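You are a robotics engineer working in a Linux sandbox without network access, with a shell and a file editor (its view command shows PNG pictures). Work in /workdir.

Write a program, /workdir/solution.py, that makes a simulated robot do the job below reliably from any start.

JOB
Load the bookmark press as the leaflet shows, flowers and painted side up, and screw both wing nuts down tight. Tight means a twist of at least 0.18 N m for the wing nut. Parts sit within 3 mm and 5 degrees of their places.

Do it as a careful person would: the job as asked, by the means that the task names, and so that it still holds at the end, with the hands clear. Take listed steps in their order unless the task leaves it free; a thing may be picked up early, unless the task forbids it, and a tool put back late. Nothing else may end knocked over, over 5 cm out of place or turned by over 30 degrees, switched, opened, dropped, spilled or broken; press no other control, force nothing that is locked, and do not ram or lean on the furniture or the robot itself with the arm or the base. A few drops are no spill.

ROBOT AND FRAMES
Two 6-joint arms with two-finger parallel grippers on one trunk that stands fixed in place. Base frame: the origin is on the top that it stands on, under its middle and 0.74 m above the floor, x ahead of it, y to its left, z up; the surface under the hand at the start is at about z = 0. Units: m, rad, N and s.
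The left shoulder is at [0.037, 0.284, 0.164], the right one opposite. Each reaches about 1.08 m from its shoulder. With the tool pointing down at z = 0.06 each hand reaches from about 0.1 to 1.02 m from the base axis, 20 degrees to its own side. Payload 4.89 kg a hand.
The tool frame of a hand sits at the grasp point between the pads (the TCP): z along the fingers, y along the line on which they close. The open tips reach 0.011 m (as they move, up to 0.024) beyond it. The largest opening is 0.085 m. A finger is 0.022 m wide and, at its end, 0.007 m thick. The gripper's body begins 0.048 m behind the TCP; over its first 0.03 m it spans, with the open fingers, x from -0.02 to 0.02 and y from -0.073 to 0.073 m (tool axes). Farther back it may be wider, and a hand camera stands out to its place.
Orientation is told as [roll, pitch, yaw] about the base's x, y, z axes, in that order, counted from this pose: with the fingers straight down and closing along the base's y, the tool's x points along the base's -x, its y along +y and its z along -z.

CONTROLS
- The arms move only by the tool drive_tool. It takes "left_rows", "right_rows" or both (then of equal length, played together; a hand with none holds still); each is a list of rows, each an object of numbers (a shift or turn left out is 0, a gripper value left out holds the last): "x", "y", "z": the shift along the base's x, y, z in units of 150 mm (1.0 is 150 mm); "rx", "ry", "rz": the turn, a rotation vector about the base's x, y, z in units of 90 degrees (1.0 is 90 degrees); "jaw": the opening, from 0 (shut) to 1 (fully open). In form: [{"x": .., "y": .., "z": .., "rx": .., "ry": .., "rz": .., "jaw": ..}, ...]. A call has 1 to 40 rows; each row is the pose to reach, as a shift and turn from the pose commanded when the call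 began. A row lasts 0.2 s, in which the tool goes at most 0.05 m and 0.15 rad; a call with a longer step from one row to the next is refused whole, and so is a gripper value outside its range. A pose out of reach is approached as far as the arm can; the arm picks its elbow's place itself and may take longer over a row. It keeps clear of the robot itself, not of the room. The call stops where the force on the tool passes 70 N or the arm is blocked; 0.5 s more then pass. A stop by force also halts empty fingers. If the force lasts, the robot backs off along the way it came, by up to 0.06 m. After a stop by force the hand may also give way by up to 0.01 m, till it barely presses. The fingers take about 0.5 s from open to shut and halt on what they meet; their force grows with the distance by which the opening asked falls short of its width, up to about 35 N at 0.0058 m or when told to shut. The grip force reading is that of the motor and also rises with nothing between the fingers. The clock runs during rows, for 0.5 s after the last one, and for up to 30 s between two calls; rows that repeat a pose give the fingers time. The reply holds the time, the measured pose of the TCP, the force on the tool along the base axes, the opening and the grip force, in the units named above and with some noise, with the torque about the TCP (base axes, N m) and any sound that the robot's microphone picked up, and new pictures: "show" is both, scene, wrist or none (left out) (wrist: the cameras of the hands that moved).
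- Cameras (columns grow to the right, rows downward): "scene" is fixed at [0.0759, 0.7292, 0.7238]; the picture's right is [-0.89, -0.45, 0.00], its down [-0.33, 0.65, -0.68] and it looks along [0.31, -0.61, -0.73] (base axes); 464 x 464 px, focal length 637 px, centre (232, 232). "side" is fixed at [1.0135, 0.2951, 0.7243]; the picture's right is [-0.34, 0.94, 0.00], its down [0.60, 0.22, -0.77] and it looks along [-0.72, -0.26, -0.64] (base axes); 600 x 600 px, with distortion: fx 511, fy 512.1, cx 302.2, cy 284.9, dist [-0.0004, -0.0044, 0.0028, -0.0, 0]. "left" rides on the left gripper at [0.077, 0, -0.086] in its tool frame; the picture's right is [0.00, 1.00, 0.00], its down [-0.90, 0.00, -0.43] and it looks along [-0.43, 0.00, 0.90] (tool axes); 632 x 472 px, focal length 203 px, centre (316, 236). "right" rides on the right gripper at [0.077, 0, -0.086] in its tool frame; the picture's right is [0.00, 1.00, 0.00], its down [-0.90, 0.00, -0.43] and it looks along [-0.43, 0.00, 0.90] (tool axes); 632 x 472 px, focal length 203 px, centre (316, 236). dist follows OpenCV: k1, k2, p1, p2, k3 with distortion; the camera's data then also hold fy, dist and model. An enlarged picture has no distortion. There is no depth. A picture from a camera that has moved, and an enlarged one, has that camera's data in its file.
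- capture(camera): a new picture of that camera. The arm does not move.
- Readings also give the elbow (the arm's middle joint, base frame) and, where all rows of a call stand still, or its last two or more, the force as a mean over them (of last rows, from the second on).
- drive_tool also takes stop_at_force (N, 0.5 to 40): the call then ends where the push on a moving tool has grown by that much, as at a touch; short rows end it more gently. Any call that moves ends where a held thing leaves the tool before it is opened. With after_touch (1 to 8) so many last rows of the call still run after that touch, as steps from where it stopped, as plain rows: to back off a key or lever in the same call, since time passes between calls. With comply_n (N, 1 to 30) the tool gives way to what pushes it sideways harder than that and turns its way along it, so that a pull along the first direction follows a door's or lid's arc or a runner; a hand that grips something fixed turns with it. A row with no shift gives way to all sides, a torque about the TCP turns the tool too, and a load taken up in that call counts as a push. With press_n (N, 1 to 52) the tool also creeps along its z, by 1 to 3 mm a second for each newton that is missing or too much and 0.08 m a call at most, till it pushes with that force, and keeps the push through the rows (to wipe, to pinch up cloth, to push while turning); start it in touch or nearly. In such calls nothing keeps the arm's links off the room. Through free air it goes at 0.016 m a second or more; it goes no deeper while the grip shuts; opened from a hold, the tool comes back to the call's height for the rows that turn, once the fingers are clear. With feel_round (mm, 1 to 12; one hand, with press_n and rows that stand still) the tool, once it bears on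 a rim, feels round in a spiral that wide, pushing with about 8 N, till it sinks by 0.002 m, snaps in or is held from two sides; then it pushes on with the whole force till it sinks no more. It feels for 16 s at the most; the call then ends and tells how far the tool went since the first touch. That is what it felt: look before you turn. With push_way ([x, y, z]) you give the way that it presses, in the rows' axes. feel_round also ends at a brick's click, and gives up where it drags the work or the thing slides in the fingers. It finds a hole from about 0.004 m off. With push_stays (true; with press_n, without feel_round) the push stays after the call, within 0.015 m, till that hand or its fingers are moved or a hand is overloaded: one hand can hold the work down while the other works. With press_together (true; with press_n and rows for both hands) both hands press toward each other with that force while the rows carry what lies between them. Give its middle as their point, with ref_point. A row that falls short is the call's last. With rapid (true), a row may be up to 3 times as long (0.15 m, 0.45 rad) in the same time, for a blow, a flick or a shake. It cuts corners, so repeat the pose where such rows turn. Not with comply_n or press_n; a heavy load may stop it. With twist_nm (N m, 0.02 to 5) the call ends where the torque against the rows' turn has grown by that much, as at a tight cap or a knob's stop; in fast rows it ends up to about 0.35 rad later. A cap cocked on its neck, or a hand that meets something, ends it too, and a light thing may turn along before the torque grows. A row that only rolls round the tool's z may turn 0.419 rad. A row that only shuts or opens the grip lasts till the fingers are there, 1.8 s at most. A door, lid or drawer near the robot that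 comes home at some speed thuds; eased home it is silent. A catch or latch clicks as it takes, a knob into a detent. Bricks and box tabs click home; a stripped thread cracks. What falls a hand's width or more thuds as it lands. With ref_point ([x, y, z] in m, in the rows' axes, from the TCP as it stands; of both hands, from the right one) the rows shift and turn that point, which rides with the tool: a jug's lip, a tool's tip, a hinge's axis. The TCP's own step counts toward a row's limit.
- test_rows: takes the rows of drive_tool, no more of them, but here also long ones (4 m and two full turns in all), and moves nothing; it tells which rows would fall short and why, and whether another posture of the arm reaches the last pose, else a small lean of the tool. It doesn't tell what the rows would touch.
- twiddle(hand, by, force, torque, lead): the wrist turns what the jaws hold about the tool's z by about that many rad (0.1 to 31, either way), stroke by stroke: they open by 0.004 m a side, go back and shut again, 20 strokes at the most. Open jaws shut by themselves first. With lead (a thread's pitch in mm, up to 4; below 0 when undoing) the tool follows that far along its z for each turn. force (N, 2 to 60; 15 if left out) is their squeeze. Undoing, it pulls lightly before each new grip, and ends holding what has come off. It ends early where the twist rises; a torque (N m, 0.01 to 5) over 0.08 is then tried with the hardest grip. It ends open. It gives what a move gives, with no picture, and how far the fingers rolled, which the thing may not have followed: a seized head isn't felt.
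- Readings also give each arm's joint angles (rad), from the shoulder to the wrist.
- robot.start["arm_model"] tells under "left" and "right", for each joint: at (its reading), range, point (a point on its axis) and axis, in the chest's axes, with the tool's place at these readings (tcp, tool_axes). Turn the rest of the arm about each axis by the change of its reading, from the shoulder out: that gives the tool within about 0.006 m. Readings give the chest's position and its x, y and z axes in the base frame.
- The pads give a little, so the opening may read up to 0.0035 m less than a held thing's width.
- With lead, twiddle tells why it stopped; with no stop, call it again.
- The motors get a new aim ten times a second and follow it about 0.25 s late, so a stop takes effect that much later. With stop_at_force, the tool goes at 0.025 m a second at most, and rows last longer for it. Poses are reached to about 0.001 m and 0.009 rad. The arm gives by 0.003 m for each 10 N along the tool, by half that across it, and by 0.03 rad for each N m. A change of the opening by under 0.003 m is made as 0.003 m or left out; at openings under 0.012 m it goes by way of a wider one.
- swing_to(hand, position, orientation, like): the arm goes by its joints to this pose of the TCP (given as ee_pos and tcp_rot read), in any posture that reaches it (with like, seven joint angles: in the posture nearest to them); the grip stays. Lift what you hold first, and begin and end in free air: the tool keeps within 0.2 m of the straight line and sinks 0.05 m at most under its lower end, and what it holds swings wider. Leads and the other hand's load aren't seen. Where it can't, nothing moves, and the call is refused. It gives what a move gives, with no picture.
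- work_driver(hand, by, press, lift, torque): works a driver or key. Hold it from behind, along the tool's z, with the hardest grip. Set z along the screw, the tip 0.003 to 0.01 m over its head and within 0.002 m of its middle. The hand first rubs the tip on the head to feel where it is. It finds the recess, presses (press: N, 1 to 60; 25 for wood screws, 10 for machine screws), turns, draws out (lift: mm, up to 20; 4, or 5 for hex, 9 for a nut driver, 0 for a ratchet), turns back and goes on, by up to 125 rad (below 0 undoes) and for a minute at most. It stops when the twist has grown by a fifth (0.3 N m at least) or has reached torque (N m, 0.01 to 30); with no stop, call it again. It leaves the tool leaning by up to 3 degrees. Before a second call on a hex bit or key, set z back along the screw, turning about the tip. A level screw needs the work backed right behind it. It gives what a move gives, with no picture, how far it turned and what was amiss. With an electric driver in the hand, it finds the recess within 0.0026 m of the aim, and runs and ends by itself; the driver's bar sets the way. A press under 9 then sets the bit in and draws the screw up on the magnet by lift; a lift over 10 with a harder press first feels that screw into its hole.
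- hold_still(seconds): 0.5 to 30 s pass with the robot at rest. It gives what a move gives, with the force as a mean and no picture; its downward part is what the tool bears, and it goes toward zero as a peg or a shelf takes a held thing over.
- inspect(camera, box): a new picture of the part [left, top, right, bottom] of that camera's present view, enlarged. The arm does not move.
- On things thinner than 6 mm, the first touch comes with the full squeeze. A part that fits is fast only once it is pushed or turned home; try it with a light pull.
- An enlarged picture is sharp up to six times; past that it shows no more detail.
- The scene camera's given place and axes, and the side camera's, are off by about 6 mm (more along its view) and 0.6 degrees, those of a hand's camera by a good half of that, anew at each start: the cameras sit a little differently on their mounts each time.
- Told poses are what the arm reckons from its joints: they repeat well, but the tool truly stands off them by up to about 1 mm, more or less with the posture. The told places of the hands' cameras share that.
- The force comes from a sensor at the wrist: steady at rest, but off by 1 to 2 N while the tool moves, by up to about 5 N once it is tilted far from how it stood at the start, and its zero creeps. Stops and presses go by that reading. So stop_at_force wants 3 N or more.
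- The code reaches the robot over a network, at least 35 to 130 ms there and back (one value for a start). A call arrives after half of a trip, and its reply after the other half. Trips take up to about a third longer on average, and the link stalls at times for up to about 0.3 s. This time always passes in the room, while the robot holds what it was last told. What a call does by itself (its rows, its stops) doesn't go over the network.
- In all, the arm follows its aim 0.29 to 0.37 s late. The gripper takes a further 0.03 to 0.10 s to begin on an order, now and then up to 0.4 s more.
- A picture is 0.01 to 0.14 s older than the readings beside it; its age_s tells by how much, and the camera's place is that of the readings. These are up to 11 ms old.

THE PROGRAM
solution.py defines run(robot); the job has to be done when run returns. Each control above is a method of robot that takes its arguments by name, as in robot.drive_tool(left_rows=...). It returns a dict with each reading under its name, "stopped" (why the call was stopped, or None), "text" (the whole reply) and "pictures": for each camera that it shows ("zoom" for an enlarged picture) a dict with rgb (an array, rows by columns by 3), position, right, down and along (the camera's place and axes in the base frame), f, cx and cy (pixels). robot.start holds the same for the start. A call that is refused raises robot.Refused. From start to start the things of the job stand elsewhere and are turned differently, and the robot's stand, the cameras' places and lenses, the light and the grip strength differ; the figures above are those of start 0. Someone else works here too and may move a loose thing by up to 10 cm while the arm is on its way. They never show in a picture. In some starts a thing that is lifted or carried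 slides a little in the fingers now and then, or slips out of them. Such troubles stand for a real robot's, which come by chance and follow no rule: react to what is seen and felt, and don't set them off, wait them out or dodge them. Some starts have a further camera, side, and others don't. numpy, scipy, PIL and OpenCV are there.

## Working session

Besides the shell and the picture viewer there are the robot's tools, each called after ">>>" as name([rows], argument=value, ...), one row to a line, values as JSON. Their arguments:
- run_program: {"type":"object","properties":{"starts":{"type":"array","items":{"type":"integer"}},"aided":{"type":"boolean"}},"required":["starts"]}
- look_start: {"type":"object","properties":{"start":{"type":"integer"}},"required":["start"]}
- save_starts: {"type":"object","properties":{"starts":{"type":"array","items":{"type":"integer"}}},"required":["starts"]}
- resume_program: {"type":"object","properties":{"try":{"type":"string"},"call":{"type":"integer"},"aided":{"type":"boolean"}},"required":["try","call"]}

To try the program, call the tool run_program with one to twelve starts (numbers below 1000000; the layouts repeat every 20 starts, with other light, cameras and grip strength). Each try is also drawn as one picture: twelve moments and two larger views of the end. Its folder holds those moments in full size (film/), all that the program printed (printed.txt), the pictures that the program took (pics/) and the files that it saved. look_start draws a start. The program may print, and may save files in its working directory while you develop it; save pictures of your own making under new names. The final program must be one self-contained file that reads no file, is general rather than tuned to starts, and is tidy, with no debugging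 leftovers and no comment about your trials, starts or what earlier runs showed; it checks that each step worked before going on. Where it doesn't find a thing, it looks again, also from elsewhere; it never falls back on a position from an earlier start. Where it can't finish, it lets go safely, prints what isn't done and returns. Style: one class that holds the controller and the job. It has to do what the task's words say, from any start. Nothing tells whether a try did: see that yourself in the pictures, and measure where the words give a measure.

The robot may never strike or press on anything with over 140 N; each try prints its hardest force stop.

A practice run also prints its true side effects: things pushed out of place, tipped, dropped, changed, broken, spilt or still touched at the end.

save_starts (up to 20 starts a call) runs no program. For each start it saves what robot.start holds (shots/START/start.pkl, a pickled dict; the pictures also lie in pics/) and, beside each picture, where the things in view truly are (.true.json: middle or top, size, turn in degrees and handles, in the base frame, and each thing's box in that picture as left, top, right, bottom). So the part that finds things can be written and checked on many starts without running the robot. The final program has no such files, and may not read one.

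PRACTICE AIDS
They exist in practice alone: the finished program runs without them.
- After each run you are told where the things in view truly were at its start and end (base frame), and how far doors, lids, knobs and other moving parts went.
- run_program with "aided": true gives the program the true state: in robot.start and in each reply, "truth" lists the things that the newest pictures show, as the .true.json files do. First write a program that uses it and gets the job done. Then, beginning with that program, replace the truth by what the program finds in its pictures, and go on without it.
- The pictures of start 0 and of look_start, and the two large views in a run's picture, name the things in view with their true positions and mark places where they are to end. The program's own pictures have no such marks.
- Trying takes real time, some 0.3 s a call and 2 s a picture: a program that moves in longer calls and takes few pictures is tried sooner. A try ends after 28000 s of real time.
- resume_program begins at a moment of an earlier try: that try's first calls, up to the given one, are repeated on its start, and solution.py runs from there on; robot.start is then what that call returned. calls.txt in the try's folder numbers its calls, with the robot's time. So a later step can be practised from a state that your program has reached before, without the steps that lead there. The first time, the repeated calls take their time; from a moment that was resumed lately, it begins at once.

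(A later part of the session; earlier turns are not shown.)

```bash
cd /workdir; sed -n 1,420p core.py
```

```text
"""Load the bookmark press in the leaflet's order and screw both wing nuts tight.

Poses are 4 x 4 matrices in the base frame. Things are found by matching the edges of their
shapes to the pictures of the hand cameras, which are calibrated on the sheets first.
"""
import itertools

import cv2
import numpy as np
from numpy.linalg import inv, norm
from scipy.optimize import least_squares
from scipy.spatial.transform import Rotation

DEG = np.pi / 180
UP = np.array([0.0, 0.0, 1.0])
DOWN = np.diag([-1.0, 1.0, -1.0])
SIDE = {"left": 1, "right": -1}

# The layers from the base up, as the leaflet shows them.
ORDER = ("card", "pansy blotter", "card", "daisy blotter", "card", "painted board")
THICKNESS = {"base": 0.020, "card": 0.004, "pansy blotter": 0.005, "daisy blotter": 0.005, "painted board": 0.012}
# Colours as (log red/green, log blue/green), counted from the table's wood.
TINT = {"base": (0.17, -0.19), "card": (0.055, -0.06), "pansy blotter": (-0.115, 0.16), "daisy blotter": (0.04, 0.26),
        "painted board": (-0.68, 0.22), "steel": (-0.13, 0.22), "leaflet": (-0.09, 0.14)}

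BOARD_TOP, RAIL_TOP = 0.009, 0.019
SHEET_WIDTH = 0.056
BOLT_X, BOLT_TOP, THREAD_PITCH = 0.078, 0.063, 0.001
NUT_SPAN, NUT_HEIGHT = 0.032, 0.018
WING_MM = [(4.5, 1.3), (12.2, 4.8), (12.9, 5.8), (16, 14.4), (15.9, 15.7), (15.1, 17.2), (13.8, 18), (9.3, 18),
           (8.2, 17.4), (7.5, 16.2), (4.5, 5.6)]
TWIST = 0.40       # N m, well over the 0.18 that counts as tight
HOLD_DOWN = 25     # N on the nut, so that the loose press does not turn along
TRAVEL_Z = 0.12

# Where the left hand looks from (x, y, z, yaw in degrees); the right hand mirrors it.
OVERVIEW = ((0.39, 0.15, 0.24, 0), (0.37, 0.33, 0.22, 0), (0.34, 0.26, 0.22, 110), (0.34, 0.26, 0.22, -110))
CLOSE_VIEWS = ((0.36, 0.27, 0.13, -110), (0.41, 0.24, 0.13, 0), (0.36, 0.27, 0.13, 110))


# ---------------------------------------------------------------- poses

def rot(vector):
    return cv2.Rodrigues(np.asarray(vector, float))[0]


def unrot(matrix):
    return Rotation.from_matrix(matrix).as_rotvec()


def wrap(angle):
    return (angle + np.pi) % (2 * np.pi) - np.pi


def frame(place=(0, 0, 0), axes=np.eye(3)):
    pose = np.eye(4)
    pose[:3, :3], pose[:3, 3] = axes, place
    return pose


def level(x, y, z, yaw=0.0):
    return frame([x, y, z], rot(UP * yaw))


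def tool_at(place, yaw=0.0, pitch=0.0, bank=0.0):
    """A pose with the fingers down; a positive pitch leans the hand so that its camera rises."""
    return frame(place, rot(UP * yaw) @ rot([bank, 0, 0]) @ rot([0, pitch, 0]) @ DOWN)


def apply(pose, points):
    return np.asarray(points, float) @ pose[:3, :3].T + pose[:3, 3]


def shifted(pose, by):
    return frame(pose[:3, 3] + by, pose[:3, :3])


def heading(pose):
    return np.arctan2(pose[1, 0], pose[0, 0])


def tilt(pose):
    return np.arccos(np.clip(pose[2, 2], -1, 1))


def gap(a, b):
    """Distance and angle between two poses."""
    return norm(a[:3, 3] - b[:3, 3]), norm(unrot(a[:3, :3] @ b[:3, :3].T))


def lean_and_yaw(tool):
    back = -tool[:3, 2]
    lean = np.cross(UP, back) * np.arctan2(norm(back[:2]), back[2]) / max(norm(back[:2]), 1e-12)
    return lean, heading(rot(-lean) @ tool[:3, :3] @ DOWN)


def between(start, goal, step, long_way=False):
    """Tool poses, one for each row, from start to goal."""
    (lean, yaw), (goal_lean, goal_yaw) = lean_and_yaw(start), lean_and_yaw(goal)
    turn, shift = wrap(goal_yaw - yaw), goal[:3, 3] - start[:3, 3]
    turn -= long_way * 2 * np.pi * np.sign(turn)
    count = int(max(norm(shift) / step, (abs(turn) + norm(goal_lean - lean)) / 0.14)) + 1
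    return [frame(start[:3, 3] + shift * t, rot(lean + (goal_lean - lean) * t) @ rot(UP * (yaw + turn * t)) @ DOWN)
            for t in np.arange(1, count + 1) / count]


# ---------------------------------------------------------------- shapes

def box(x0, x1, y0, y1):
    return np.array([[x0, y0], [x1, y0], [x1, y1], [x0, y1]])


def circle(radius, x=0.0, corners=16):
    angles = np.arange(corners) * 2 * np.pi / corners
    return np.c_[x + radius * np.cos(angles), radius * np.sin(angles)]


def prism(polygon, low, high, spacing=None, place=np.eye(4), rims=(-1, 1)):
    """A convex prism as bounding planes and edge samples (point, tangent, both face normals, smoothness).

    With no height it is the rim of a hole; with no spacing it only hides things.
    """
    corner = np.c_[polygon, np.zeros(len(polygon))]
    side = np.roll(corner, -1, 0) - corner
    tangent = side / norm(side, axis=1, keepdims=True)
    normal = np.cross(tangent, UP)
    planes = np.r_[np.c_[normal, -np.sum(normal * corner, 1)], [[0, 0, 1, -high], [0, 0, -1, low]]] @ inv(place)

    def fractions(length):
        count = max(1, round(length / spacing))
        return (np.arange(count) + 0.5) / count

    samples = []
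    for i in range(len(corner) if spacing else 0):
        for rim in rims:
            start, wall = corner[i] + UP * (high if rim > 0 else low), normal[i] if high > low else UP * rim
            samples += [[start + t * side[i], tangent[i], wall, UP * rim, 0 * UP] for t in fractions(norm(side[i]))]
        if high > low:
            smooth = UP * (normal[i - 1] @ normal[i] > 0.3)
            samples += [[corner[i] + UP * (low + t * (high - low)), UP, normal[i - 1], normal[i], smooth]
                        for t in fractions(high - low)]
    edges = np.array(samples, float).reshape(-1, 5, 3)
    edges[:, :4] = edges[:, :4] @ place[:3, :3].T
    edges[:, 0] += place[:3, 3]
    return {"solids": [planes] if high > low else [], "edges": edges}


def join(*parts):
    return {"solids": [solid for part in parts for solid in part["solids"]],
            "edges": np.concatenate([part["edges"] for part in parts])}


def solids_at(shape, pose):
    return [solid @ inv(pose) for solid in shape["solids"]]


def slab_shape(kind):
    """The base or a sheet; the origin is the middle of its top."""
    if kind == "base":
        return prism(box(-0.0998, 0.0998, -0.0348, 0.0348), -THICKNESS[kind], -0.0006, 0.005)
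    holes = [prism(circle(0.0036, x), 0, 0, 0.005, rims=[1]) for x in (-BOLT_X, BOLT_X)]
    return join(prism(box(-0.0949, 0.0949, -0.0279, 0.0279), -THICKNESS[kind], 0, 0.005), *holes)


def bolt_shape(length):
    """The free end of a bolt; the origin is the middle of its top."""
    return join(prism(circle(0.003), -length, -0.0008, 0.002, rims=[1]),
                prism(circle(0.0022), -0.0008, 0, 0.002, rims=[1]))


def nut_shape():
    """A wing nut about its middle: x from wing tip to wing tip, z from the boss to the wings."""
    wing, foot = np.array(WING_MM) / 1000 - [0, NUT_HEIGHT / 2], 0.0001 - NUT_HEIGHT / 2
    wings = [prism(wing, -0.0012, 0.0012, 0.0016, frame(axes=rot(UP * yaw) @ rot([np.pi / 2, 0, 0])))
             for yaw in (0, np.pi)]
    bore = [prism(circle(0.0035), z, z, 0.002, rims=[rim]) for z, rim in ((foot, -1), (-0.001, 1))]
    return join(prism(circle(0.0068, corners=24), foot, -0.001, 0.0016), *wings, *bore)


def finger_reach(opening):
    """How far the finger tips stand beyond the TCP."""
    return np.sqrt(0.05715 ** 2 - (opening / 2 - 0.0054) ** 2) - 0.0329


def finger_corners(opening):
    return np.array([[x, y * opening / 2, finger_reach(opening)] for x in (-0.011, 0.011) for y in (-1, 1)])


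def gripper_shape(opening):
    tip, half = finger_reach(opening), opening / 2
    parts = [prism(box(-0.04, 0.04, -0.045, 0.045), -0.15, -0.064)]
    for mirror in (level(0, 0, 0), level(0, 0, 0, np.pi)):
        parts += [prism(box(-0.012, 0.012, half, half + 0.009), tip - 0.04, tip + 0.001, place=mirror),
                  prism(box(-0.012, 0.012, half + 0.005, half + 0.016), tip - 0.04, tip - 0.008, place=mirror),
                  prism(box(-0.02, 0.02, min(half, 0.01 + opening / 5), half + 0.03), -0.09, tip - 0.04, place=mirror)]
    return join(*parts)


def hidden(eye, points, solids):
    """Which points have a solid between them and the eye."""
    covered = np.zeros(len(points), bool)
    for solid in solids:
        a, b = points @ solid[:, :3].T + solid[:, 3] + 1e-4, solid[:, :3] @ eye + solid[:, 3] + 1e-4
        crossing = a / (a - b + 1e-15)
        enter = np.where((a > 0) & (b <= 0), crossing, 0).max(1)
        leave = np.where((a <= 0) & (b > 0), crossing, 1).min(1)
        covered |= (enter < leave) & ~((a > 0) & (b > 0)).any(1)
    return covered


def outline(shape, pose, eye):
    """The points and tangents of the edges that a shape turns to the eye."""
    edges, eye = shape["edges"], apply(inv(pose), eye)
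    one, other = (np.sum(edges[:, k] * (eye - edges[:, 0]), 1) > 0 for k in (2, 3))
    edges = edges[np.where(edges[:, 4, 2] > 0, one ^ other, one | other)]
    edges = edges[~hidden(eye, edges[:, 0], shape["solids"])]
    return apply(pose, edges[:, 0]), edges[:, 1] @ pose[:3, :3].T


# ---------------------------------------------------------------- pictures

def project(view, points):
    seen = apply(inv(view["camera"]), points)
    return view["centre"] + view["f"] * seen[..., :2] / np.maximum(seen[..., 2:], 1e-4)


def in_sight(view, points):
    pixels = project(view, points)
    inside = np.all((pixels > 2) & (pixels < np.array(view["image"].shape[1::-1]) - 3), 1)
    return inside & ~hidden(view["camera"][:3, 3], points, view["solids"])


def sample(image, pixels):
    return cv2.remap(image, pixels.astype(np.float32), None, cv2.INTER_LINEAR, borderMode=cv2.BORDER_REPLICATE)


def chroma(colours):
    logs = np.log(colours + 4)
    return logs[..., ::2] - logs[..., 1:2]


def top_view(view, middle, half, cell):
    """The picture redrawn on a level square (columns along x, rows along y), where it is valid, and its points."""
    steps = np.arange(-half, half + cell / 2, cell)
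    points = np.stack(np.broadcast_arrays(middle[0] + steps[None], middle[1] + steps[:, None], middle[2]), -1)
    blur = int(cell * view["f"] / norm(view["camera"][:3, 3] - middle)) | 1
    image = sample(cv2.blur(view["image"], (blur, blur)), project(view, points))
    coarse = points[::3, ::3]
    valid = in_sight(view, coarse.reshape(-1, 3)).reshape(coarse.shape[:2]).astype(np.uint8)
    valid = cv2.resize(valid, image.shape[1::-1], interpolation=cv2.INTER_NEAREST)
    return image, cv2.erode(valid, np.ones((3, 3))) > 0, points


def search(view, shape, guesses, radius, cell):
    """Slide guessed poses, all at one place, over the picture; yield the best matches first."""
    middle, eye = guesses[0][:3, 3], view["camera"][:3, 3]
    span, rim = int(radius / cell), int(1.15 * norm(shape["edges"][:, 0], axis=1).max() / cell) + 8
    image, valid, _ = top_view(view, middle, (span + rim) * cell, cell)
    image = np.log(cv2.GaussianBlur(image, (0, 0), 0.7) + 12)
    dx, dy = (cv2.Sobel(image, cv2.CV_32F, *order, scale=1 / 8) for order in ((1, 0), (0, 1)))
    slope = [norm(dx * float(np.cos(a)) + dy * float(np.sin(a)), axis=2) for a in np.arange(8) * np.pi / 8]
    contrast = [(slope[k] - slope[k - 4]) / (slope[k] + slope[k - 4] + 0.04) for k in range(8)]
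    contrast = [np.where(valid, cv2.dilate(c, np.ones((2, 2))), np.float32(0.1)) for c in contrast]

    def cells(points):
        return (eye + (points - eye) * (middle[2] - eye[2]) / (points[:, 2:] - eye[2]) - middle)[:, :2] / cell

    matches, size = [], 2 * span + 1
    for guess in guesses:
        points, tangents = outline(shape, guess, eye)
        along = cells(points + 1e-4 * tangents) - cells(points)
        ways = np.round(np.arctan2(along[:, 0], -along[:, 1]) * 8 / np.pi).astype(int) % 8
        total = np.zeros((size, size), np.float32)
        for (i, j), way in zip(np.clip(np.round(cells(points) + 0.5).astype(int) + rim, 0, 2 * rim), ways):
            total += contrast[way][j:j + size, i:i + size]
        peaks = (total == cv2.dilate(total, np.ones((9, 9)))) & (total > max(0.2 * len(points), 0.5 * total.max()))
        matches += [(total[j, i] / len(points), shifted(guess, [(i - span) * cell, (j - span) * cell, 0]))
                    for j, i in zip(*np.nonzero(peaks))]
    given = []
    for _, pose in sorted(matches, key=lambda match: -match[0])[:400]:
        if all(norm(pose[:3, 3] - old[:3, 3]) > 6 * cell or np.sum(pose[:3, :3] * old[:3, :3]) < 2.9 for old in given):
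            given.append(pose)
            yield pose


def edge_offsets(view, points, tangents, reach):
    """For each edge point: how far off the picture's edge lies, its strength, in which direction, within what reach."""
    pixels = project(view, points)
    along = project(view, points + 1e-4 * tangents) - pixels
    along /= norm(along, axis=1, keepdims=True) + 1e-12
    across = along[:, ::-1] * [-1, 1]
    way = np.stack([np.sum((project(view, points + 1e-4 * axis) - pixels) * across, 1) for axis in np.eye(3)], 1) / 1e-4
    scale = norm(way, axis=1) + 1e-9
    limit = np.maximum(reach * scale, 1.2)[:, None]
    steps = np.arange(-np.ceil(limit.max()) - 1.5, np.ceil(limit.max()) + 1.6, 0.5)
    profile = sum(sample(view["image"], (pixels + k * along)[:, None] + steps[:, None] * across[:, None])
                  for k in (-1, 0, 1)) / 3
    slope, steps = norm(profile[:, 2:] - profile[:, :-2], axis=2), steps[2:-2]
    before, here, after = slope[:, :-2], slope[:, 1:-1], slope[:, 2:]
    strength = here / (here + 0.025 * (profile.mean((1, 2))[:, None] + 40))
    strength *= (here >= before) & (here > after) & (np.abs(steps) <= limit)
    best = np.arange(len(points)), (strength ** 2 * np.exp(-(steps / limit) ** 2)).argmax(1)
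    fraction = 0.25 * (after - before)[best] / ((2 * here - before - after)[best] + 1e-9)
    offset = steps[best[1]] + np.clip(fraction, -0.25, 0.25)
    return offset / scale, strength[best], way / scale[:, None], limit[:, 0] / scale


def fit(views, shape, guess, freedom, reach=0.003):
    """Pull a shape onto the pictures' edges, moving about as much as freedom allows in its own six axes.

    Returns the pose and how well the edges bear it out, from 0 to 1.
    """
    pose, prior = guess, np.kron(np.eye(2), guess[:3, :3].T) / np.array(freedom)[:, None]
    for reach in np.geomspace(reach, 0.0004, 7):
        rows = [prior]
        wanted = [prior @ np.r_[guess[:3, 3] - pose[:3, 3], unrot(guess[:3, :3] @ pose[:3, :3].T)]]
        support, share = [], 0
        for view in views:
            points, tangents = outline(shape, pose, view["camera"][:3, 3])
            seen = in_sight(view, points)
            if seen.sum() < 8:
                continue
            offset, strength, way, limit = edge_offsets(view, points[seen], tangents[seen], reach)
            weight = strength / np.hypot(limit, 3 * offset)
            rows.append(np.c_[way, np.cross(points[seen] - pose[:3, 3], way)] * weight[:, None])
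            wanted.append(offset * weight)
            support.append(strength * np.exp(-(1.5 * offset / limit) ** 2))
            share = max(share, seen.mean())
        if not support:
            return guess, 0.0
        change = np.linalg.lstsq(np.vstack(rows), np.concatenate(wanted), rcond=None)[0]
        pose = frame(pose[:3, 3] + change[:3], rot(change[3:]) @ pose[:3, :3])
    return pose, np.concatenate(support).mean() * min(1, share / 0.4)


class BookmarkPress:
    """Drives both arms through the job. A step that did not work raises RuntimeError and is tried anew."""

    def __init__(self, robot):
        self.robot, self.now = robot, robot.start
        self.arms = robot.start["arm_model"]
        self.shapes = {kind: slab_shape(kind) for kind in THICKNESS}
        self.nut = nut_shape()
        self.mount = {hand: np.eye(4) for hand in SIDE}   # how each camera truly sits on its told place
        self.wood = {}            # the table's colour in each camera
        self.leaflet = None       # the middle of its foot
        self.middle = 0.0         # y of the table's middle
        self.press = None
        self.loose = []           # (kind, pose) of the sheets that are still to be laid
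        self.stages = {}          # flat spots on each rest board, to stand a nut on
        self.stack = ["base"]
        self.nuts = {}            # bolt end (-1 or 1): the hand that put a nut on it
        self.tight = set()
        self.taken_at = {}        # hand: the tool's pose where it took what it holds
        self.last_nut = None      # where a loose nut was last seen or put

    # ------------------------------------------------------------ readings and the arms' geometry

    def call(self, control, **arguments):
        try:
            reply = getattr(self.robot, control)(**arguments)
        except self.robot.Refused as refusal:
            raise RuntimeError(f"{control} was refused: {refusal}") from refusal
        if "left_ee_pos" in reply:
            self.now = reply
        return reply

    def pose(self, hand):
        return frame(self.now[hand + "_ee_pos"], Rotation.from_euler("xyz", self.now[hand + "_tcp_rot"]).as_matrix() @ DOWN)

    def opening(self, hand):
        return float(np.clip(self.now[hand + "_grip_width"], 0, 0.085))

    def stack_top(self):
        return sum(THICKNESS[kind] for kind in self.stack)

    def forward(self, hand, angles):
        """The tool's pose and each joint's point and axis at these angles."""
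        arm, link = self.arms[hand], frame(self.now["chest position"], np.transpose(self.now["chest axes"]))
        points, axes = [], []
        for point, axis, angle in zip(np.array(arm["point"]), np.array(arm["axis"]), angles - arm["at"]):
            points.append(apply(link, point))
            axes.append(link[:3, :3] @ axis)
            turn = rot(axis * angle)
            link = link @ frame(point - turn @ point, turn)
        return link @ frame(arm["tcp"], np.transpose(arm["tool_axes"])), np.array(points), np.array(axes)

    def joints_for(self, hand, angles, goal):
        """The angles near these that put the tool at the goal, or None."""
        low, high = np.transpose(self.arms[hand]["range"])
        for _ in range(20):
            tool, points, axes = self.forward(hand, angles)
            miss = np.r_[goal[:3, 3] - tool[:3, 3], unrot(goal[:3, :3] @ tool[:3, :3].T)]
            if norm(miss) < 1e-3:
                return angles if np.all((angles > low + 0.02) & (angles < high - 0.02) | (low == high)) else None
            jacobian = np.vstack([np.cross(axes, tool[:3, 3] - points).T, axes.T])
            change = jacobian.T @ np.linalg.solve(jacobian @ jacobian.T + 1e-5 * np.eye(6), miss)
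            angles = angles + change * min(1, 0.3 / np.abs(change).max())
        return None

    def clearance(self, hand, angles, opening):
        """The least room between the arm, as a set of balls, and the table, its sides, the leaflet and the press."""
        tool, points, _ = self.forward(hand, angles)
        half = opening / 2
        fingers = [[0, s * (half + 0.005), z, radius] for s in (-1, 1) for z, radius in ((0.005, 0.009), (-0.02, 0.013))]
        body = [[0, s * y, z, 0.02] for s in (-1, 1) for y, z in ((half + 0.008, -0.045), (half / 2 + 0.032, -0.07))]
        body += [[0, 0, z, 0.038] for z in (-0.095, -0.125, -0.16, -0.2)] + [[0, 0, -0.242, 0.058], [0.072, 0, -0.1, 0.03]]
        balls = np.array(fingers + body)
        centres = np.r_[apply(tool, balls[:, :3]), np.linspace(points[3], points[4], 5), points[5:6]]
        radii = np.r_[balls[:, 3], [0.06] * 6]
        room = [(centres[:, 2] - radii)[len(fingers):] - RAIL_TOP, 0.65 - radii - np.abs(centres[:, 1] - self.middle)]
        solids = []
        if self.leaflet is not None:
            wedge = np.array([[0, 0], [0.2, 0], [0.2, 0.27], [0.155, 0.27]])
            solids += solids_at(prism(wedge, -0.22, 0.22), self.leaflet @ frame(axes=rot([np.pi / 2, 0, 0])))
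        room += [(centres @ solid[:, :3].T + solid[:, 3]).max(1) - radii for solid in solids]
        if self.press is not None:
            solid = solids_at(prism(box(-0.1, 0.1, -0.035, 0.035), 0, self.stack_top() + 0.012), self.press)[0]
            room.append(((centres @ solid[:, :3].T + solid[:, 3]).max(1) - radii)[len(fingers):])
        return np.concatenate(room).min()
```

```bash
cd /workdir; sed -n 420,800p core.py
```

```text
        return np.concatenate(room).min()

    # ------------------------------------------------------------ moving

    def route(self, hand, goals, opening=None, step=0.04):
        """Row poses through the goals that keep within the joints' ranges and off the room, or None."""
        opening = self.opening(hand) if opening is None else opening
        for long_way in (False, True):
            angles, path = np.array(self.now[hand + "_joint angles"]), [self.pose(hand)]
            least = min(0, self.clearance(hand, angles, opening) - 0.001)
            for goal in goals:
                high = min(path[-1][2, 3], goal[2, 3]) > TRAVEL_Z - 0.015
                legs = between(path[-1], goal, step, long_way and high and gap(path[-1], goal)[1] > 0.3)
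                long_way = long_way and len(legs) < 22
                path += legs
            for pose in path[1:]:
                angles = self.joints_for(hand, angles, pose)
                if angles is None or self.clearance(hand, angles, opening) < least:
                    break
            else:
                return path[1:]
        return None

    @staticmethod
    def rows(start, path):
        moves = (np.r_[(pose[:3, 3] - start[:3, 3]) / 0.15, unrot(pose[:3, :3] @ start[:3, :3].T) / (np.pi / 2)]
                 for pose in path)
        return [dict(zip(("x", "y", "z", "rx", "ry", "rz"), move.tolist())) for move in moves]

    def plan(self, hand, goal, *further, opening=None):
        """A path over the things on the table to the goal, from which the further poses can be reached, or None."""
        start = self.pose(hand)
        rise, above = (shifted(pose, UP * max(0, TRAVEL_Z - pose[2, 3])) for pose in (start, goal))
        hub = tool_at([0.36, 0.18 * SIDE[hand], 0.25])
        for goals in ([rise, above, goal], [rise, hub, above, goal]):
            path = self.route(hand, goals + list(further), opening)
            if path:
                rows = self.rows(start, path[::-1][::len(path) // 40 + 1][::-1])
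                if not any("short" in key for key in self.call("test_rows", **{hand + "_rows": rows})):
                    ends = [i for i, pose in enumerate(path) if max(gap(pose, goal)) < 1e-6]
                    return path[:ends[0] + 1]
        return None

    def follow(self, hand, path, **options):
        """Drive along a path; True if the call was stopped."""
        start, path = self.pose(hand), path + path[-1:]
        for i in range(0, len(path), 40):
            if self.call("drive_tool", **{hand + "_rows": self.rows(start, path[i:i + 40])}, **options)["stopped"]:
                return True
            start = path[i:i + 40][-1]
        distance, angle = gap(self.pose(hand), path[-1])
        if distance > 0.008 or angle > 0.05:
            raise RuntimeError(f"the {hand} hand fell short of its goal")
        return False

    def travel(self, hand, goal, *further):
        path = self.plan(hand, goal, *further)
        if path is None or self.follow(hand, path):
            raise RuntimeError(f"the {hand} hand has no clear way")

    def move(self, hand, goal):
        path = self.route(hand, [goal])
        if path is None or self.follow(hand, path):
            raise RuntimeError(f"the {hand} hand has no clear way")

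    def rise(self, hand, height):
        self.move(hand, shifted(self.pose(hand), UP * max(0, height - self.pose(hand)[2, 3])))

    def settle(self, hand, goal):
        """Move, then take out what the joints' play leaves over."""
        for _ in range(4):
            self.move(hand, goal)
            distance, angle = gap(self.pose(hand), goal)
            if distance < 0.0003 and angle < 0.003:
                break

    def lower(self, hand, goal, gently=0.008, force=3):
        """Go straight to the goal, slowly at the end; True if a touch ended it."""
        start = self.pose(hand)
        near = shifted(goal, UP * np.clip(start[2, 3] - goal[2, 3], 0, gently))
        return self.follow(hand, between(start, near, 0.004) + between(near, goal, 0.001), stop_at_force=force)

    def turn(self, hand, angle, pace, sink=0.0, **options):
        """Turn the hand about the vertical; True if the call was stopped."""
        steps = np.linspace(0, 1, int(abs(angle) / pace) + 2)[1:]
        rows = [{"rz": float(angle * t / (np.pi / 2)), "z": float(-sink * t / 0.15)} for t in steps]
        return bool(self.call("drive_tool", **{hand + "_rows": rows}, **options)["stopped"])

    def grip(self, hand, opening):
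        self.call("drive_tool", **{hand + "_rows": [{"jaw": opening / 0.085}] * 2})
        return self.opening(hand)

    def park(self, hand):
        rest = tool_at([0.38, 0.33 * SIDE[hand], 0.45])
        if gap(self.pose(hand), rest)[0] > 0.02:
            self.travel(hand, rest)

    def choose(self, hand):
        """Give this hand the table."""
        self.park("right" if hand == "left" else "left")
        return hand

    def hands_for(self, place):
        return ("left", "right") if place[1] > 0 else ("right", "left")

    def let_go(self, hand):
        """Put what the hand holds back where it came from, open and rise."""
        origin = self.taken_at.pop(hand, None)
        if origin is not None and self.opening(hand) > 0.01:
            try:
                self.travel(hand, shifted(origin, UP * 0.03))
                self.lower(hand, origin)
            except RuntimeError:
                self.lower(hand, shifted(self.pose(hand), UP * (0.02 - self.pose(hand)[2, 3])))
        if self.pose(hand)[2, 3] < TRAVEL_Z:
            self.grip(hand, float(np.clip(self.opening(hand) + 0.012, 0.042, 0.085)))
            self.rise(hand, TRAVEL_Z)

    def persist(self, tries, step, *arguments):
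        """Do a step; after a mishap, free the hands and do it anew."""
        for left in reversed(range(tries)):
            try:
                return step(*arguments)
            except RuntimeError:
                for hand in SIDE:
                    self.let_go(hand)
                if not left:
                    raise

    # ------------------------------------------------------------ looking

    def view(self, hand, picture):
        image, centre = picture["rgb"].astype(np.float32), np.array([picture["cx"], picture["cy"]]) - 0.5
        f = picture["f"]
        if picture.get("dist") is not None:
            lens, ideal = (np.array([[f, 0, centre[0]], [0, fy, centre[1]], [0, 0, 1]]) for fy in (picture["fy"], f))
            image = cv2.undistort(image, lens, np.array(picture["dist"], float), None, ideal)
        axes = Rotation.from_matrix(np.column_stack([picture[key] for key in ("right", "down", "along")]))
        told = frame(picture["position"], axes.as_matrix())
        return {"hand": hand, "image": cv2.GaussianBlur(image, (0, 0), 0.6), "f": f, "centre": centre, "told": told,
                "camera": told @ self.mount[hand], "solids": solids_at(gripper_shape(self.opening(hand)), self.pose(hand))}

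    def look(self, hand):
        return self.view(hand, self.call("capture", camera=hand)["pictures"][hand])

    def magnify(self, view, point, size):
        """An enlarged picture of about this size (m) round a point."""
        whole = np.array(view["image"].shape[1::-1])
        pixels = np.ptp(project(view, point + size / 2 * np.r_[np.eye(3), -np.eye(3)]), axis=0).max()
        half = whole / 2 * np.clip(pixels / whole[1], 1 / 6, 0.9)
        middle = np.clip(project(view, point), half + 1, whole - half - 1)
        reply = self.call("inspect", camera=view["hand"], box=np.r_[middle - half, middle + half].astype(int).tolist())
        zoom = self.view(view["hand"], reply["pictures"]["zoom"])
        return dict(zoom, image=cv2.GaussianBlur(zoom["image"], (0, 0), 0.8), solids=view["solids"])

    def survey(self, hand, stations):
        self.choose(hand)
        self.grip(hand, 0.085)
        views = []
        for x, y, z, yaw in stations:
            self.travel(hand, tool_at([x, y * SIDE[hand], z], yaw * DEG * SIDE[hand]))
            views.append(self.look(hand))
        return views

    def tints(self, view, points):
        """The colours at those of the points that are in sight."""
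        seen = points[in_sight(view, points)]
        if not len(seen):
            return np.zeros((0, 2))
        return chroma(sample(view["image"], project(view, seen)[None])[0]) - self.wood.get(view["hand"], 0)

    def find_slabs(self, view, kind, guesses, radius):
        """The sheets of this kind (or the base) near the guessed poses, the clearest first."""
        border = np.array([[x, y, 0] for x in np.linspace(-0.088, 0.088, 23) for y in (-0.022, 0.022)])
        tolerance = 0.035 + 0.12 * norm(TINT[kind]) + 0.06 * (kind == "base")

        def coloured(pose):
            tints = self.tints(view, apply(pose, border))
            return len(tints) > 10 and norm(np.median(tints, 0) - TINT[kind]) < tolerance

        matches = itertools.islice(filter(coloured, search(view, self.shapes[kind], guesses, radius, 0.002)), 6)
        fits = [fit([view], self.shapes[kind], pose, (0.01, 0.01, 0.004, 0.02, 0.03, 0.05), 0.004) for pose in matches]
        found = []
        for pose, support in sorted(fits, key=lambda result: -result[1]):
            if support > 0.45 and all(np.any(np.abs(apply(inv(old), pose[:3, 3]))[:2] > (0.15, 0.04)) for old in found):
                found.append(pose)
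        return found

    def any_way_round(self, view, kind, x, y, floor, radius):
        guesses = [level(x, y, floor + THICKNESS[kind], yaw * DEG) for yaw in range(-87, 91, 3)]
        return self.find_slabs(view, kind, guesses, radius)

    def calibrate(self, hand, views, sheets):
        """Find how the camera sits, such that all its views agree on where the sheets lie."""
        marks = []
        for view, (index, (kind, pose)) in itertools.product(views, enumerate(sheets)):
            for seen in self.find_slabs(view, kind, [pose @ level(0, 0, 0, a * DEG) for a in (0, -1.5, 1.5)], 0.02)[:1]:
                points, tangents = outline(self.shapes[kind], seen, view["camera"][:3, 3])
                shown = in_sight(view, points)
                offset, strength, way, _ = edge_offsets(view, points[shown], tangents[shown], 0.0004)
                marks.append((view["told"], index, apply(inv(seen), points[shown]),
                              apply(inv(view["camera"]), points[shown] + way * offset[:, None]),
                              way @ view["camera"][:3, :3] * strength[:, None]))
        if len(marks) < 8:
            raise RuntimeError(f"the {hand} camera shows too few sheets to be calibrated")

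        def unpack(values):
            return frame(values[:3], rot(values[3:6])), [
                level(pose[0, 3] + x, pose[1, 3] + y, RAIL_TOP + THICKNESS[kind], heading(pose) + yaw)
                for (kind, pose), (x, y, yaw) in zip(sheets, values[6:].reshape(-1, 3))]

        def misses(values):
            mount, poses = unpack(values)
            return 1000 * np.concatenate([np.sum((apply(inv(told @ mount) @ poses[index], points) - seen) * way, 1)
                                          for told, index, points, seen, way in marks] + [0.05 * values])

        result = least_squares(misses, np.zeros(6 + 3 * len(sheets)), loss="cauchy", f_scale=0.4, x_scale=0.001)
        if np.median(np.abs(result.fun)) > 0.35:
            raise RuntimeError(f"the {hand} camera's views do not agree")
        self.mount[hand], poses = unpack(result.x)
        for view in views:
            view["camera"] = view["told"] @ self.mount[hand]
        return [(kind, pose) for (kind, _), pose in zip(sheets, poses)]

    def find_leaflet(self, views):
        """The foot of the leaflet: a long strip of paper with bare wood before and beside it."""
        cell, paper, count = 0.004, 0, 1e-3
        for view in views:
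            image, valid, points = top_view(view, np.array([0.5, 0, 0]), 0.45, cell)
            tints = chroma(image) - self.wood[view["hand"]]
            paper, count = paper + valid * (tints @ TINT["leaflet"] > 0.5 * norm(TINT["leaflet"]) ** 2), count + valid
        pattern = np.zeros((125, 12), np.float32)
        pattern[10:115, :6], pattern[:, 6:], pattern[10:115, 6:] = -1, -1, 1
        match = cv2.filter2D((paper / count - 0.5).astype(np.float32), -1, pattern, borderType=cv2.BORDER_CONSTANT)
        match[np.abs(points[..., 0] - 0.5) > 0.13] = 0
        if match.max() < 0.25 * pattern.size:
            raise RuntimeError("the leaflet was not found")
        x, y, _ = points.reshape(-1, 3)[match.argmax()]
        self.leaflet = level(x - cell, y, 0)

    def take_stock(self):
        """Look the table over: the sheets, the cameras' mounts, the leaflet and the press."""
        overviews, self.loose = [], []
        for hand, side in SIDE.items():
            views = self.survey(hand, OVERVIEW + CLOSE_VIEWS)
            table = np.array([[x, y * side, 0] for x in np.arange(0.14, 0.46, 0.01) for y in np.arange(-0.1, 0.45, 0.01)])
            self.wood[hand] = self.wood.get(hand, 0) + np.median(np.vstack([self.tints(v, table) for v in views[:4]]), 0)
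            sheets = []
            for view, kind in itertools.product(views[:2], sorted(set(ORDER))):
                for pose in self.any_way_round(view, kind, 0.34, 0.3 * side, RAIL_TOP, 0.24):
                    if all(gap(pose, old)[0] > 0.05 for _, old in sheets):
                        sheets.append((kind, pose))
            sheets = self.calibrate(hand, views, sheets)
            outer = max((pose for _, pose in sheets), key=lambda pose: pose[1, 3] * side)
            self.stages[hand] = [apply(outer, [-0.008, -inward * side, 0]) for inward in (0, 0.05)]
            self.loose += sheets
            overviews += views[:4]
        self.middle = np.mean([spots[0][1] for spots in self.stages.values()])
        self.find_leaflet(overviews)
        for view in overviews:
            for pose in self.any_way_round(view, "base", 0.32, self.middle, 0, 0.2)[:1]:
                self.press = level(*pose[:2, 3], 0, heading(pose))
                return
        raise RuntimeError("the press was not found")

    def see_press(self, view):
        """Find the press by its top layer; False if this view does not show it."""
        kind, (x, y) = self.stack[-1], self.press[:2, 3]
        found = (self.find_slabs(view, kind, [level(x, y, self.stack_top(), heading(self.press))], 0.008)
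                 or self.any_way_round(view, kind, x, y, self.stack_top() - THICKNESS[kind], 0.15))
        for pose in found:
            if abs(pose[2, 3] - self.stack_top()) < 0.005:
                yaw = heading(self.press) + wrap(2 * (heading(pose) - heading(self.press))) / 2
                self.press = level(*pose[:2, 3], 0, yaw)
                return True
        return False

    def bolt(self, end):
        return apply(self.press, [end * BOLT_X, 0, BOLT_TOP])

    def see_bolt(self, view, end):
        """The top of a bolt, from an enlarged picture; None if it is not where the press's pose puts it."""
        shape, guess = bolt_shape(min(0.02, BOLT_TOP - self.stack_top() - 0.002)), frame(self.bolt(end))
        zoom = self.magnify(view, guess[:3, 3] - 0.005 * UP, 0.04)
        starts = [guess, *itertools.islice(search(zoom, shape, [guess], 0.003, 0.0003), 2)]
        pose, support = max((fit([zoom], shape, start, (0.003, 0.003) + (1e-5,) * 4, 0.001) for start in starts),
                            key=lambda result: result[1])
        return pose[:3, 3] if support > 0.35 else None

    def hover_over_press(self, hand, station, held):
        """Go to station(), which follows the press, and find the press from there; held() gives the hand's load."""
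        for height in (0, 0.1, 0, 0.18, 0):
            self.travel(hand, shifted(station(), UP * height))
            view = self.look(hand)
            load = held(view)
            aim = station()
            if self.see_press(view) and not height and gap(aim, station())[0] < 0.012:
                return view, load
        raise RuntimeError("the press is not in sight")

    # ------------------------------------------------------------ the sheets

    def find_sheet(self, kind):
        """The pose of a loose sheet of this kind, looked for where it was and then all over the table."""
        def spot(view, x, y, radius):
            for floor in (RAIL_TOP, 0, BOARD_TOP, self.stack_top(), BOLT_TOP):
                found = [pose for pose in self.any_way_round(view, kind, x, y, floor, radius)
                         if norm(pose[:2, 3] - self.press[:2, 3]) > 0.02 or pose[2, 3] > self.stack_top() + 0.002]
                if found:
                    return min(found, key=lambda pose: norm(pose[:2, 3] - (x, y)))
            return None

        entry = next((entry for entry in self.loose if entry[0] == kind), None)
        self.loose = [other for other in self.loose if other is not entry]
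        if entry:
            x, y = entry[1][:2, 3]
            hand = self.choose(self.hands_for([x, y])[0])
            self.grip(hand, 0.07)
            self.travel(hand, tool_at([np.clip(x + 0.04, 0.35, 0.42), np.clip(y, -0.42, 0.42), 0.17]))
            pose = spot(self.look(hand), x, y, 0.14)
            if pose is not None:
                return pose
        for hand in SIDE:
            for view in self.survey(hand, OVERVIEW):
                self.see_press(view)
                pose = spot(view, *view["camera"][:2, 3], 0.26)
                if pose is not None:
                    return pose
        raise RuntimeError(f"the {kind} was not found")

    def take_sheet(self, kind, sheet):
        """Pinch a sheet by its long edges and lift it. Returns the hand and the sheet's pose in the tool's frame."""
        def grasp():
            bottom = sheet[2, 3] - THICKNESS[kind]
            depth = 0.0026 if abs(bottom - RAIL_TOP) < 0.003 else -0.0005
            return sheet @ frame([0.008, 0, finger_reach(SHEET_WIDTH) - THICKNESS[kind] - depth], DOWN)

        for hand in self.hands_for(sheet[:3, 3]):
            self.choose(hand)
            self.grip(hand, 0.07)
            path = self.plan(hand, shifted(grasp(), 0.05 * UP), grasp())
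            if path:
                break
        else:
            raise RuntimeError(f"the {kind} is out of reach")
        self.follow(hand, path)
        for last in (False, True):
            found = self.find_slabs(self.look(hand), kind, [sheet], 0.008)
            if not found:
                raise RuntimeError(f"the {kind} is no longer where it was")
            sheet = found[0] if tilt(found[0]) > 0.03 else level(*found[0][:3, 3], heading(found[0]))
            if not last:
                self.settle(hand, shifted(grasp(), 0.025 * UP))
                self.lower(hand, grasp(), 0.004)
                if self.pose(hand)[2, 3] > grasp()[2, 3] + 0.005:
                    raise RuntimeError(f"the fingers met something above the {kind}")
        held = inv(self.pose(hand)) @ sheet
        self.grip(hand, SHEET_WIDTH - 0.007)
        self.check_grip(hand, SHEET_WIDTH)
        self.taken_at[hand] = self.pose(hand)
        self.rise(hand, TRAVEL_Z)
        held[1, 3] = 0
        return hand, held

    def check_grip(self, hand, width):
        if abs(self.opening(hand) - width) > 0.004:
            self.taken_at.pop(hand, None)
            raise RuntimeError(f"the {hand} hand does not hold its part")

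    def see_held_sheet(self, view, kind, held):
        """The held sheet's pose in the tool's frame, measured anew. It is added to what blocks the view."""
        hand, shape = view["hand"], self.shapes[kind]
        self.check_grip(hand, SHEET_WIDTH)
        tool, freedom = self.pose(hand), (0.005, 0.001, 0.003, 0.03, 0.05, 0.01)
        sheet, support = fit([view], shape, tool @ held, freedom)
        if support < 0.55:
            slides = itertools.product(np.arange(-0.03, 0.031, 0.005), (0, 0.004, -0.004), np.arange(-16, 17, 4) * DEG)
            sheet, support = max((fit([view], shape, tool @ held @ frame([x, 0, z], rot([0, pitch, 0])), freedom)
                                  for x, z, pitch in slides), key=lambda result: result[1])
        if support < 0.45:
            raise RuntimeError(f"the {kind} is not seen in the hand")
```

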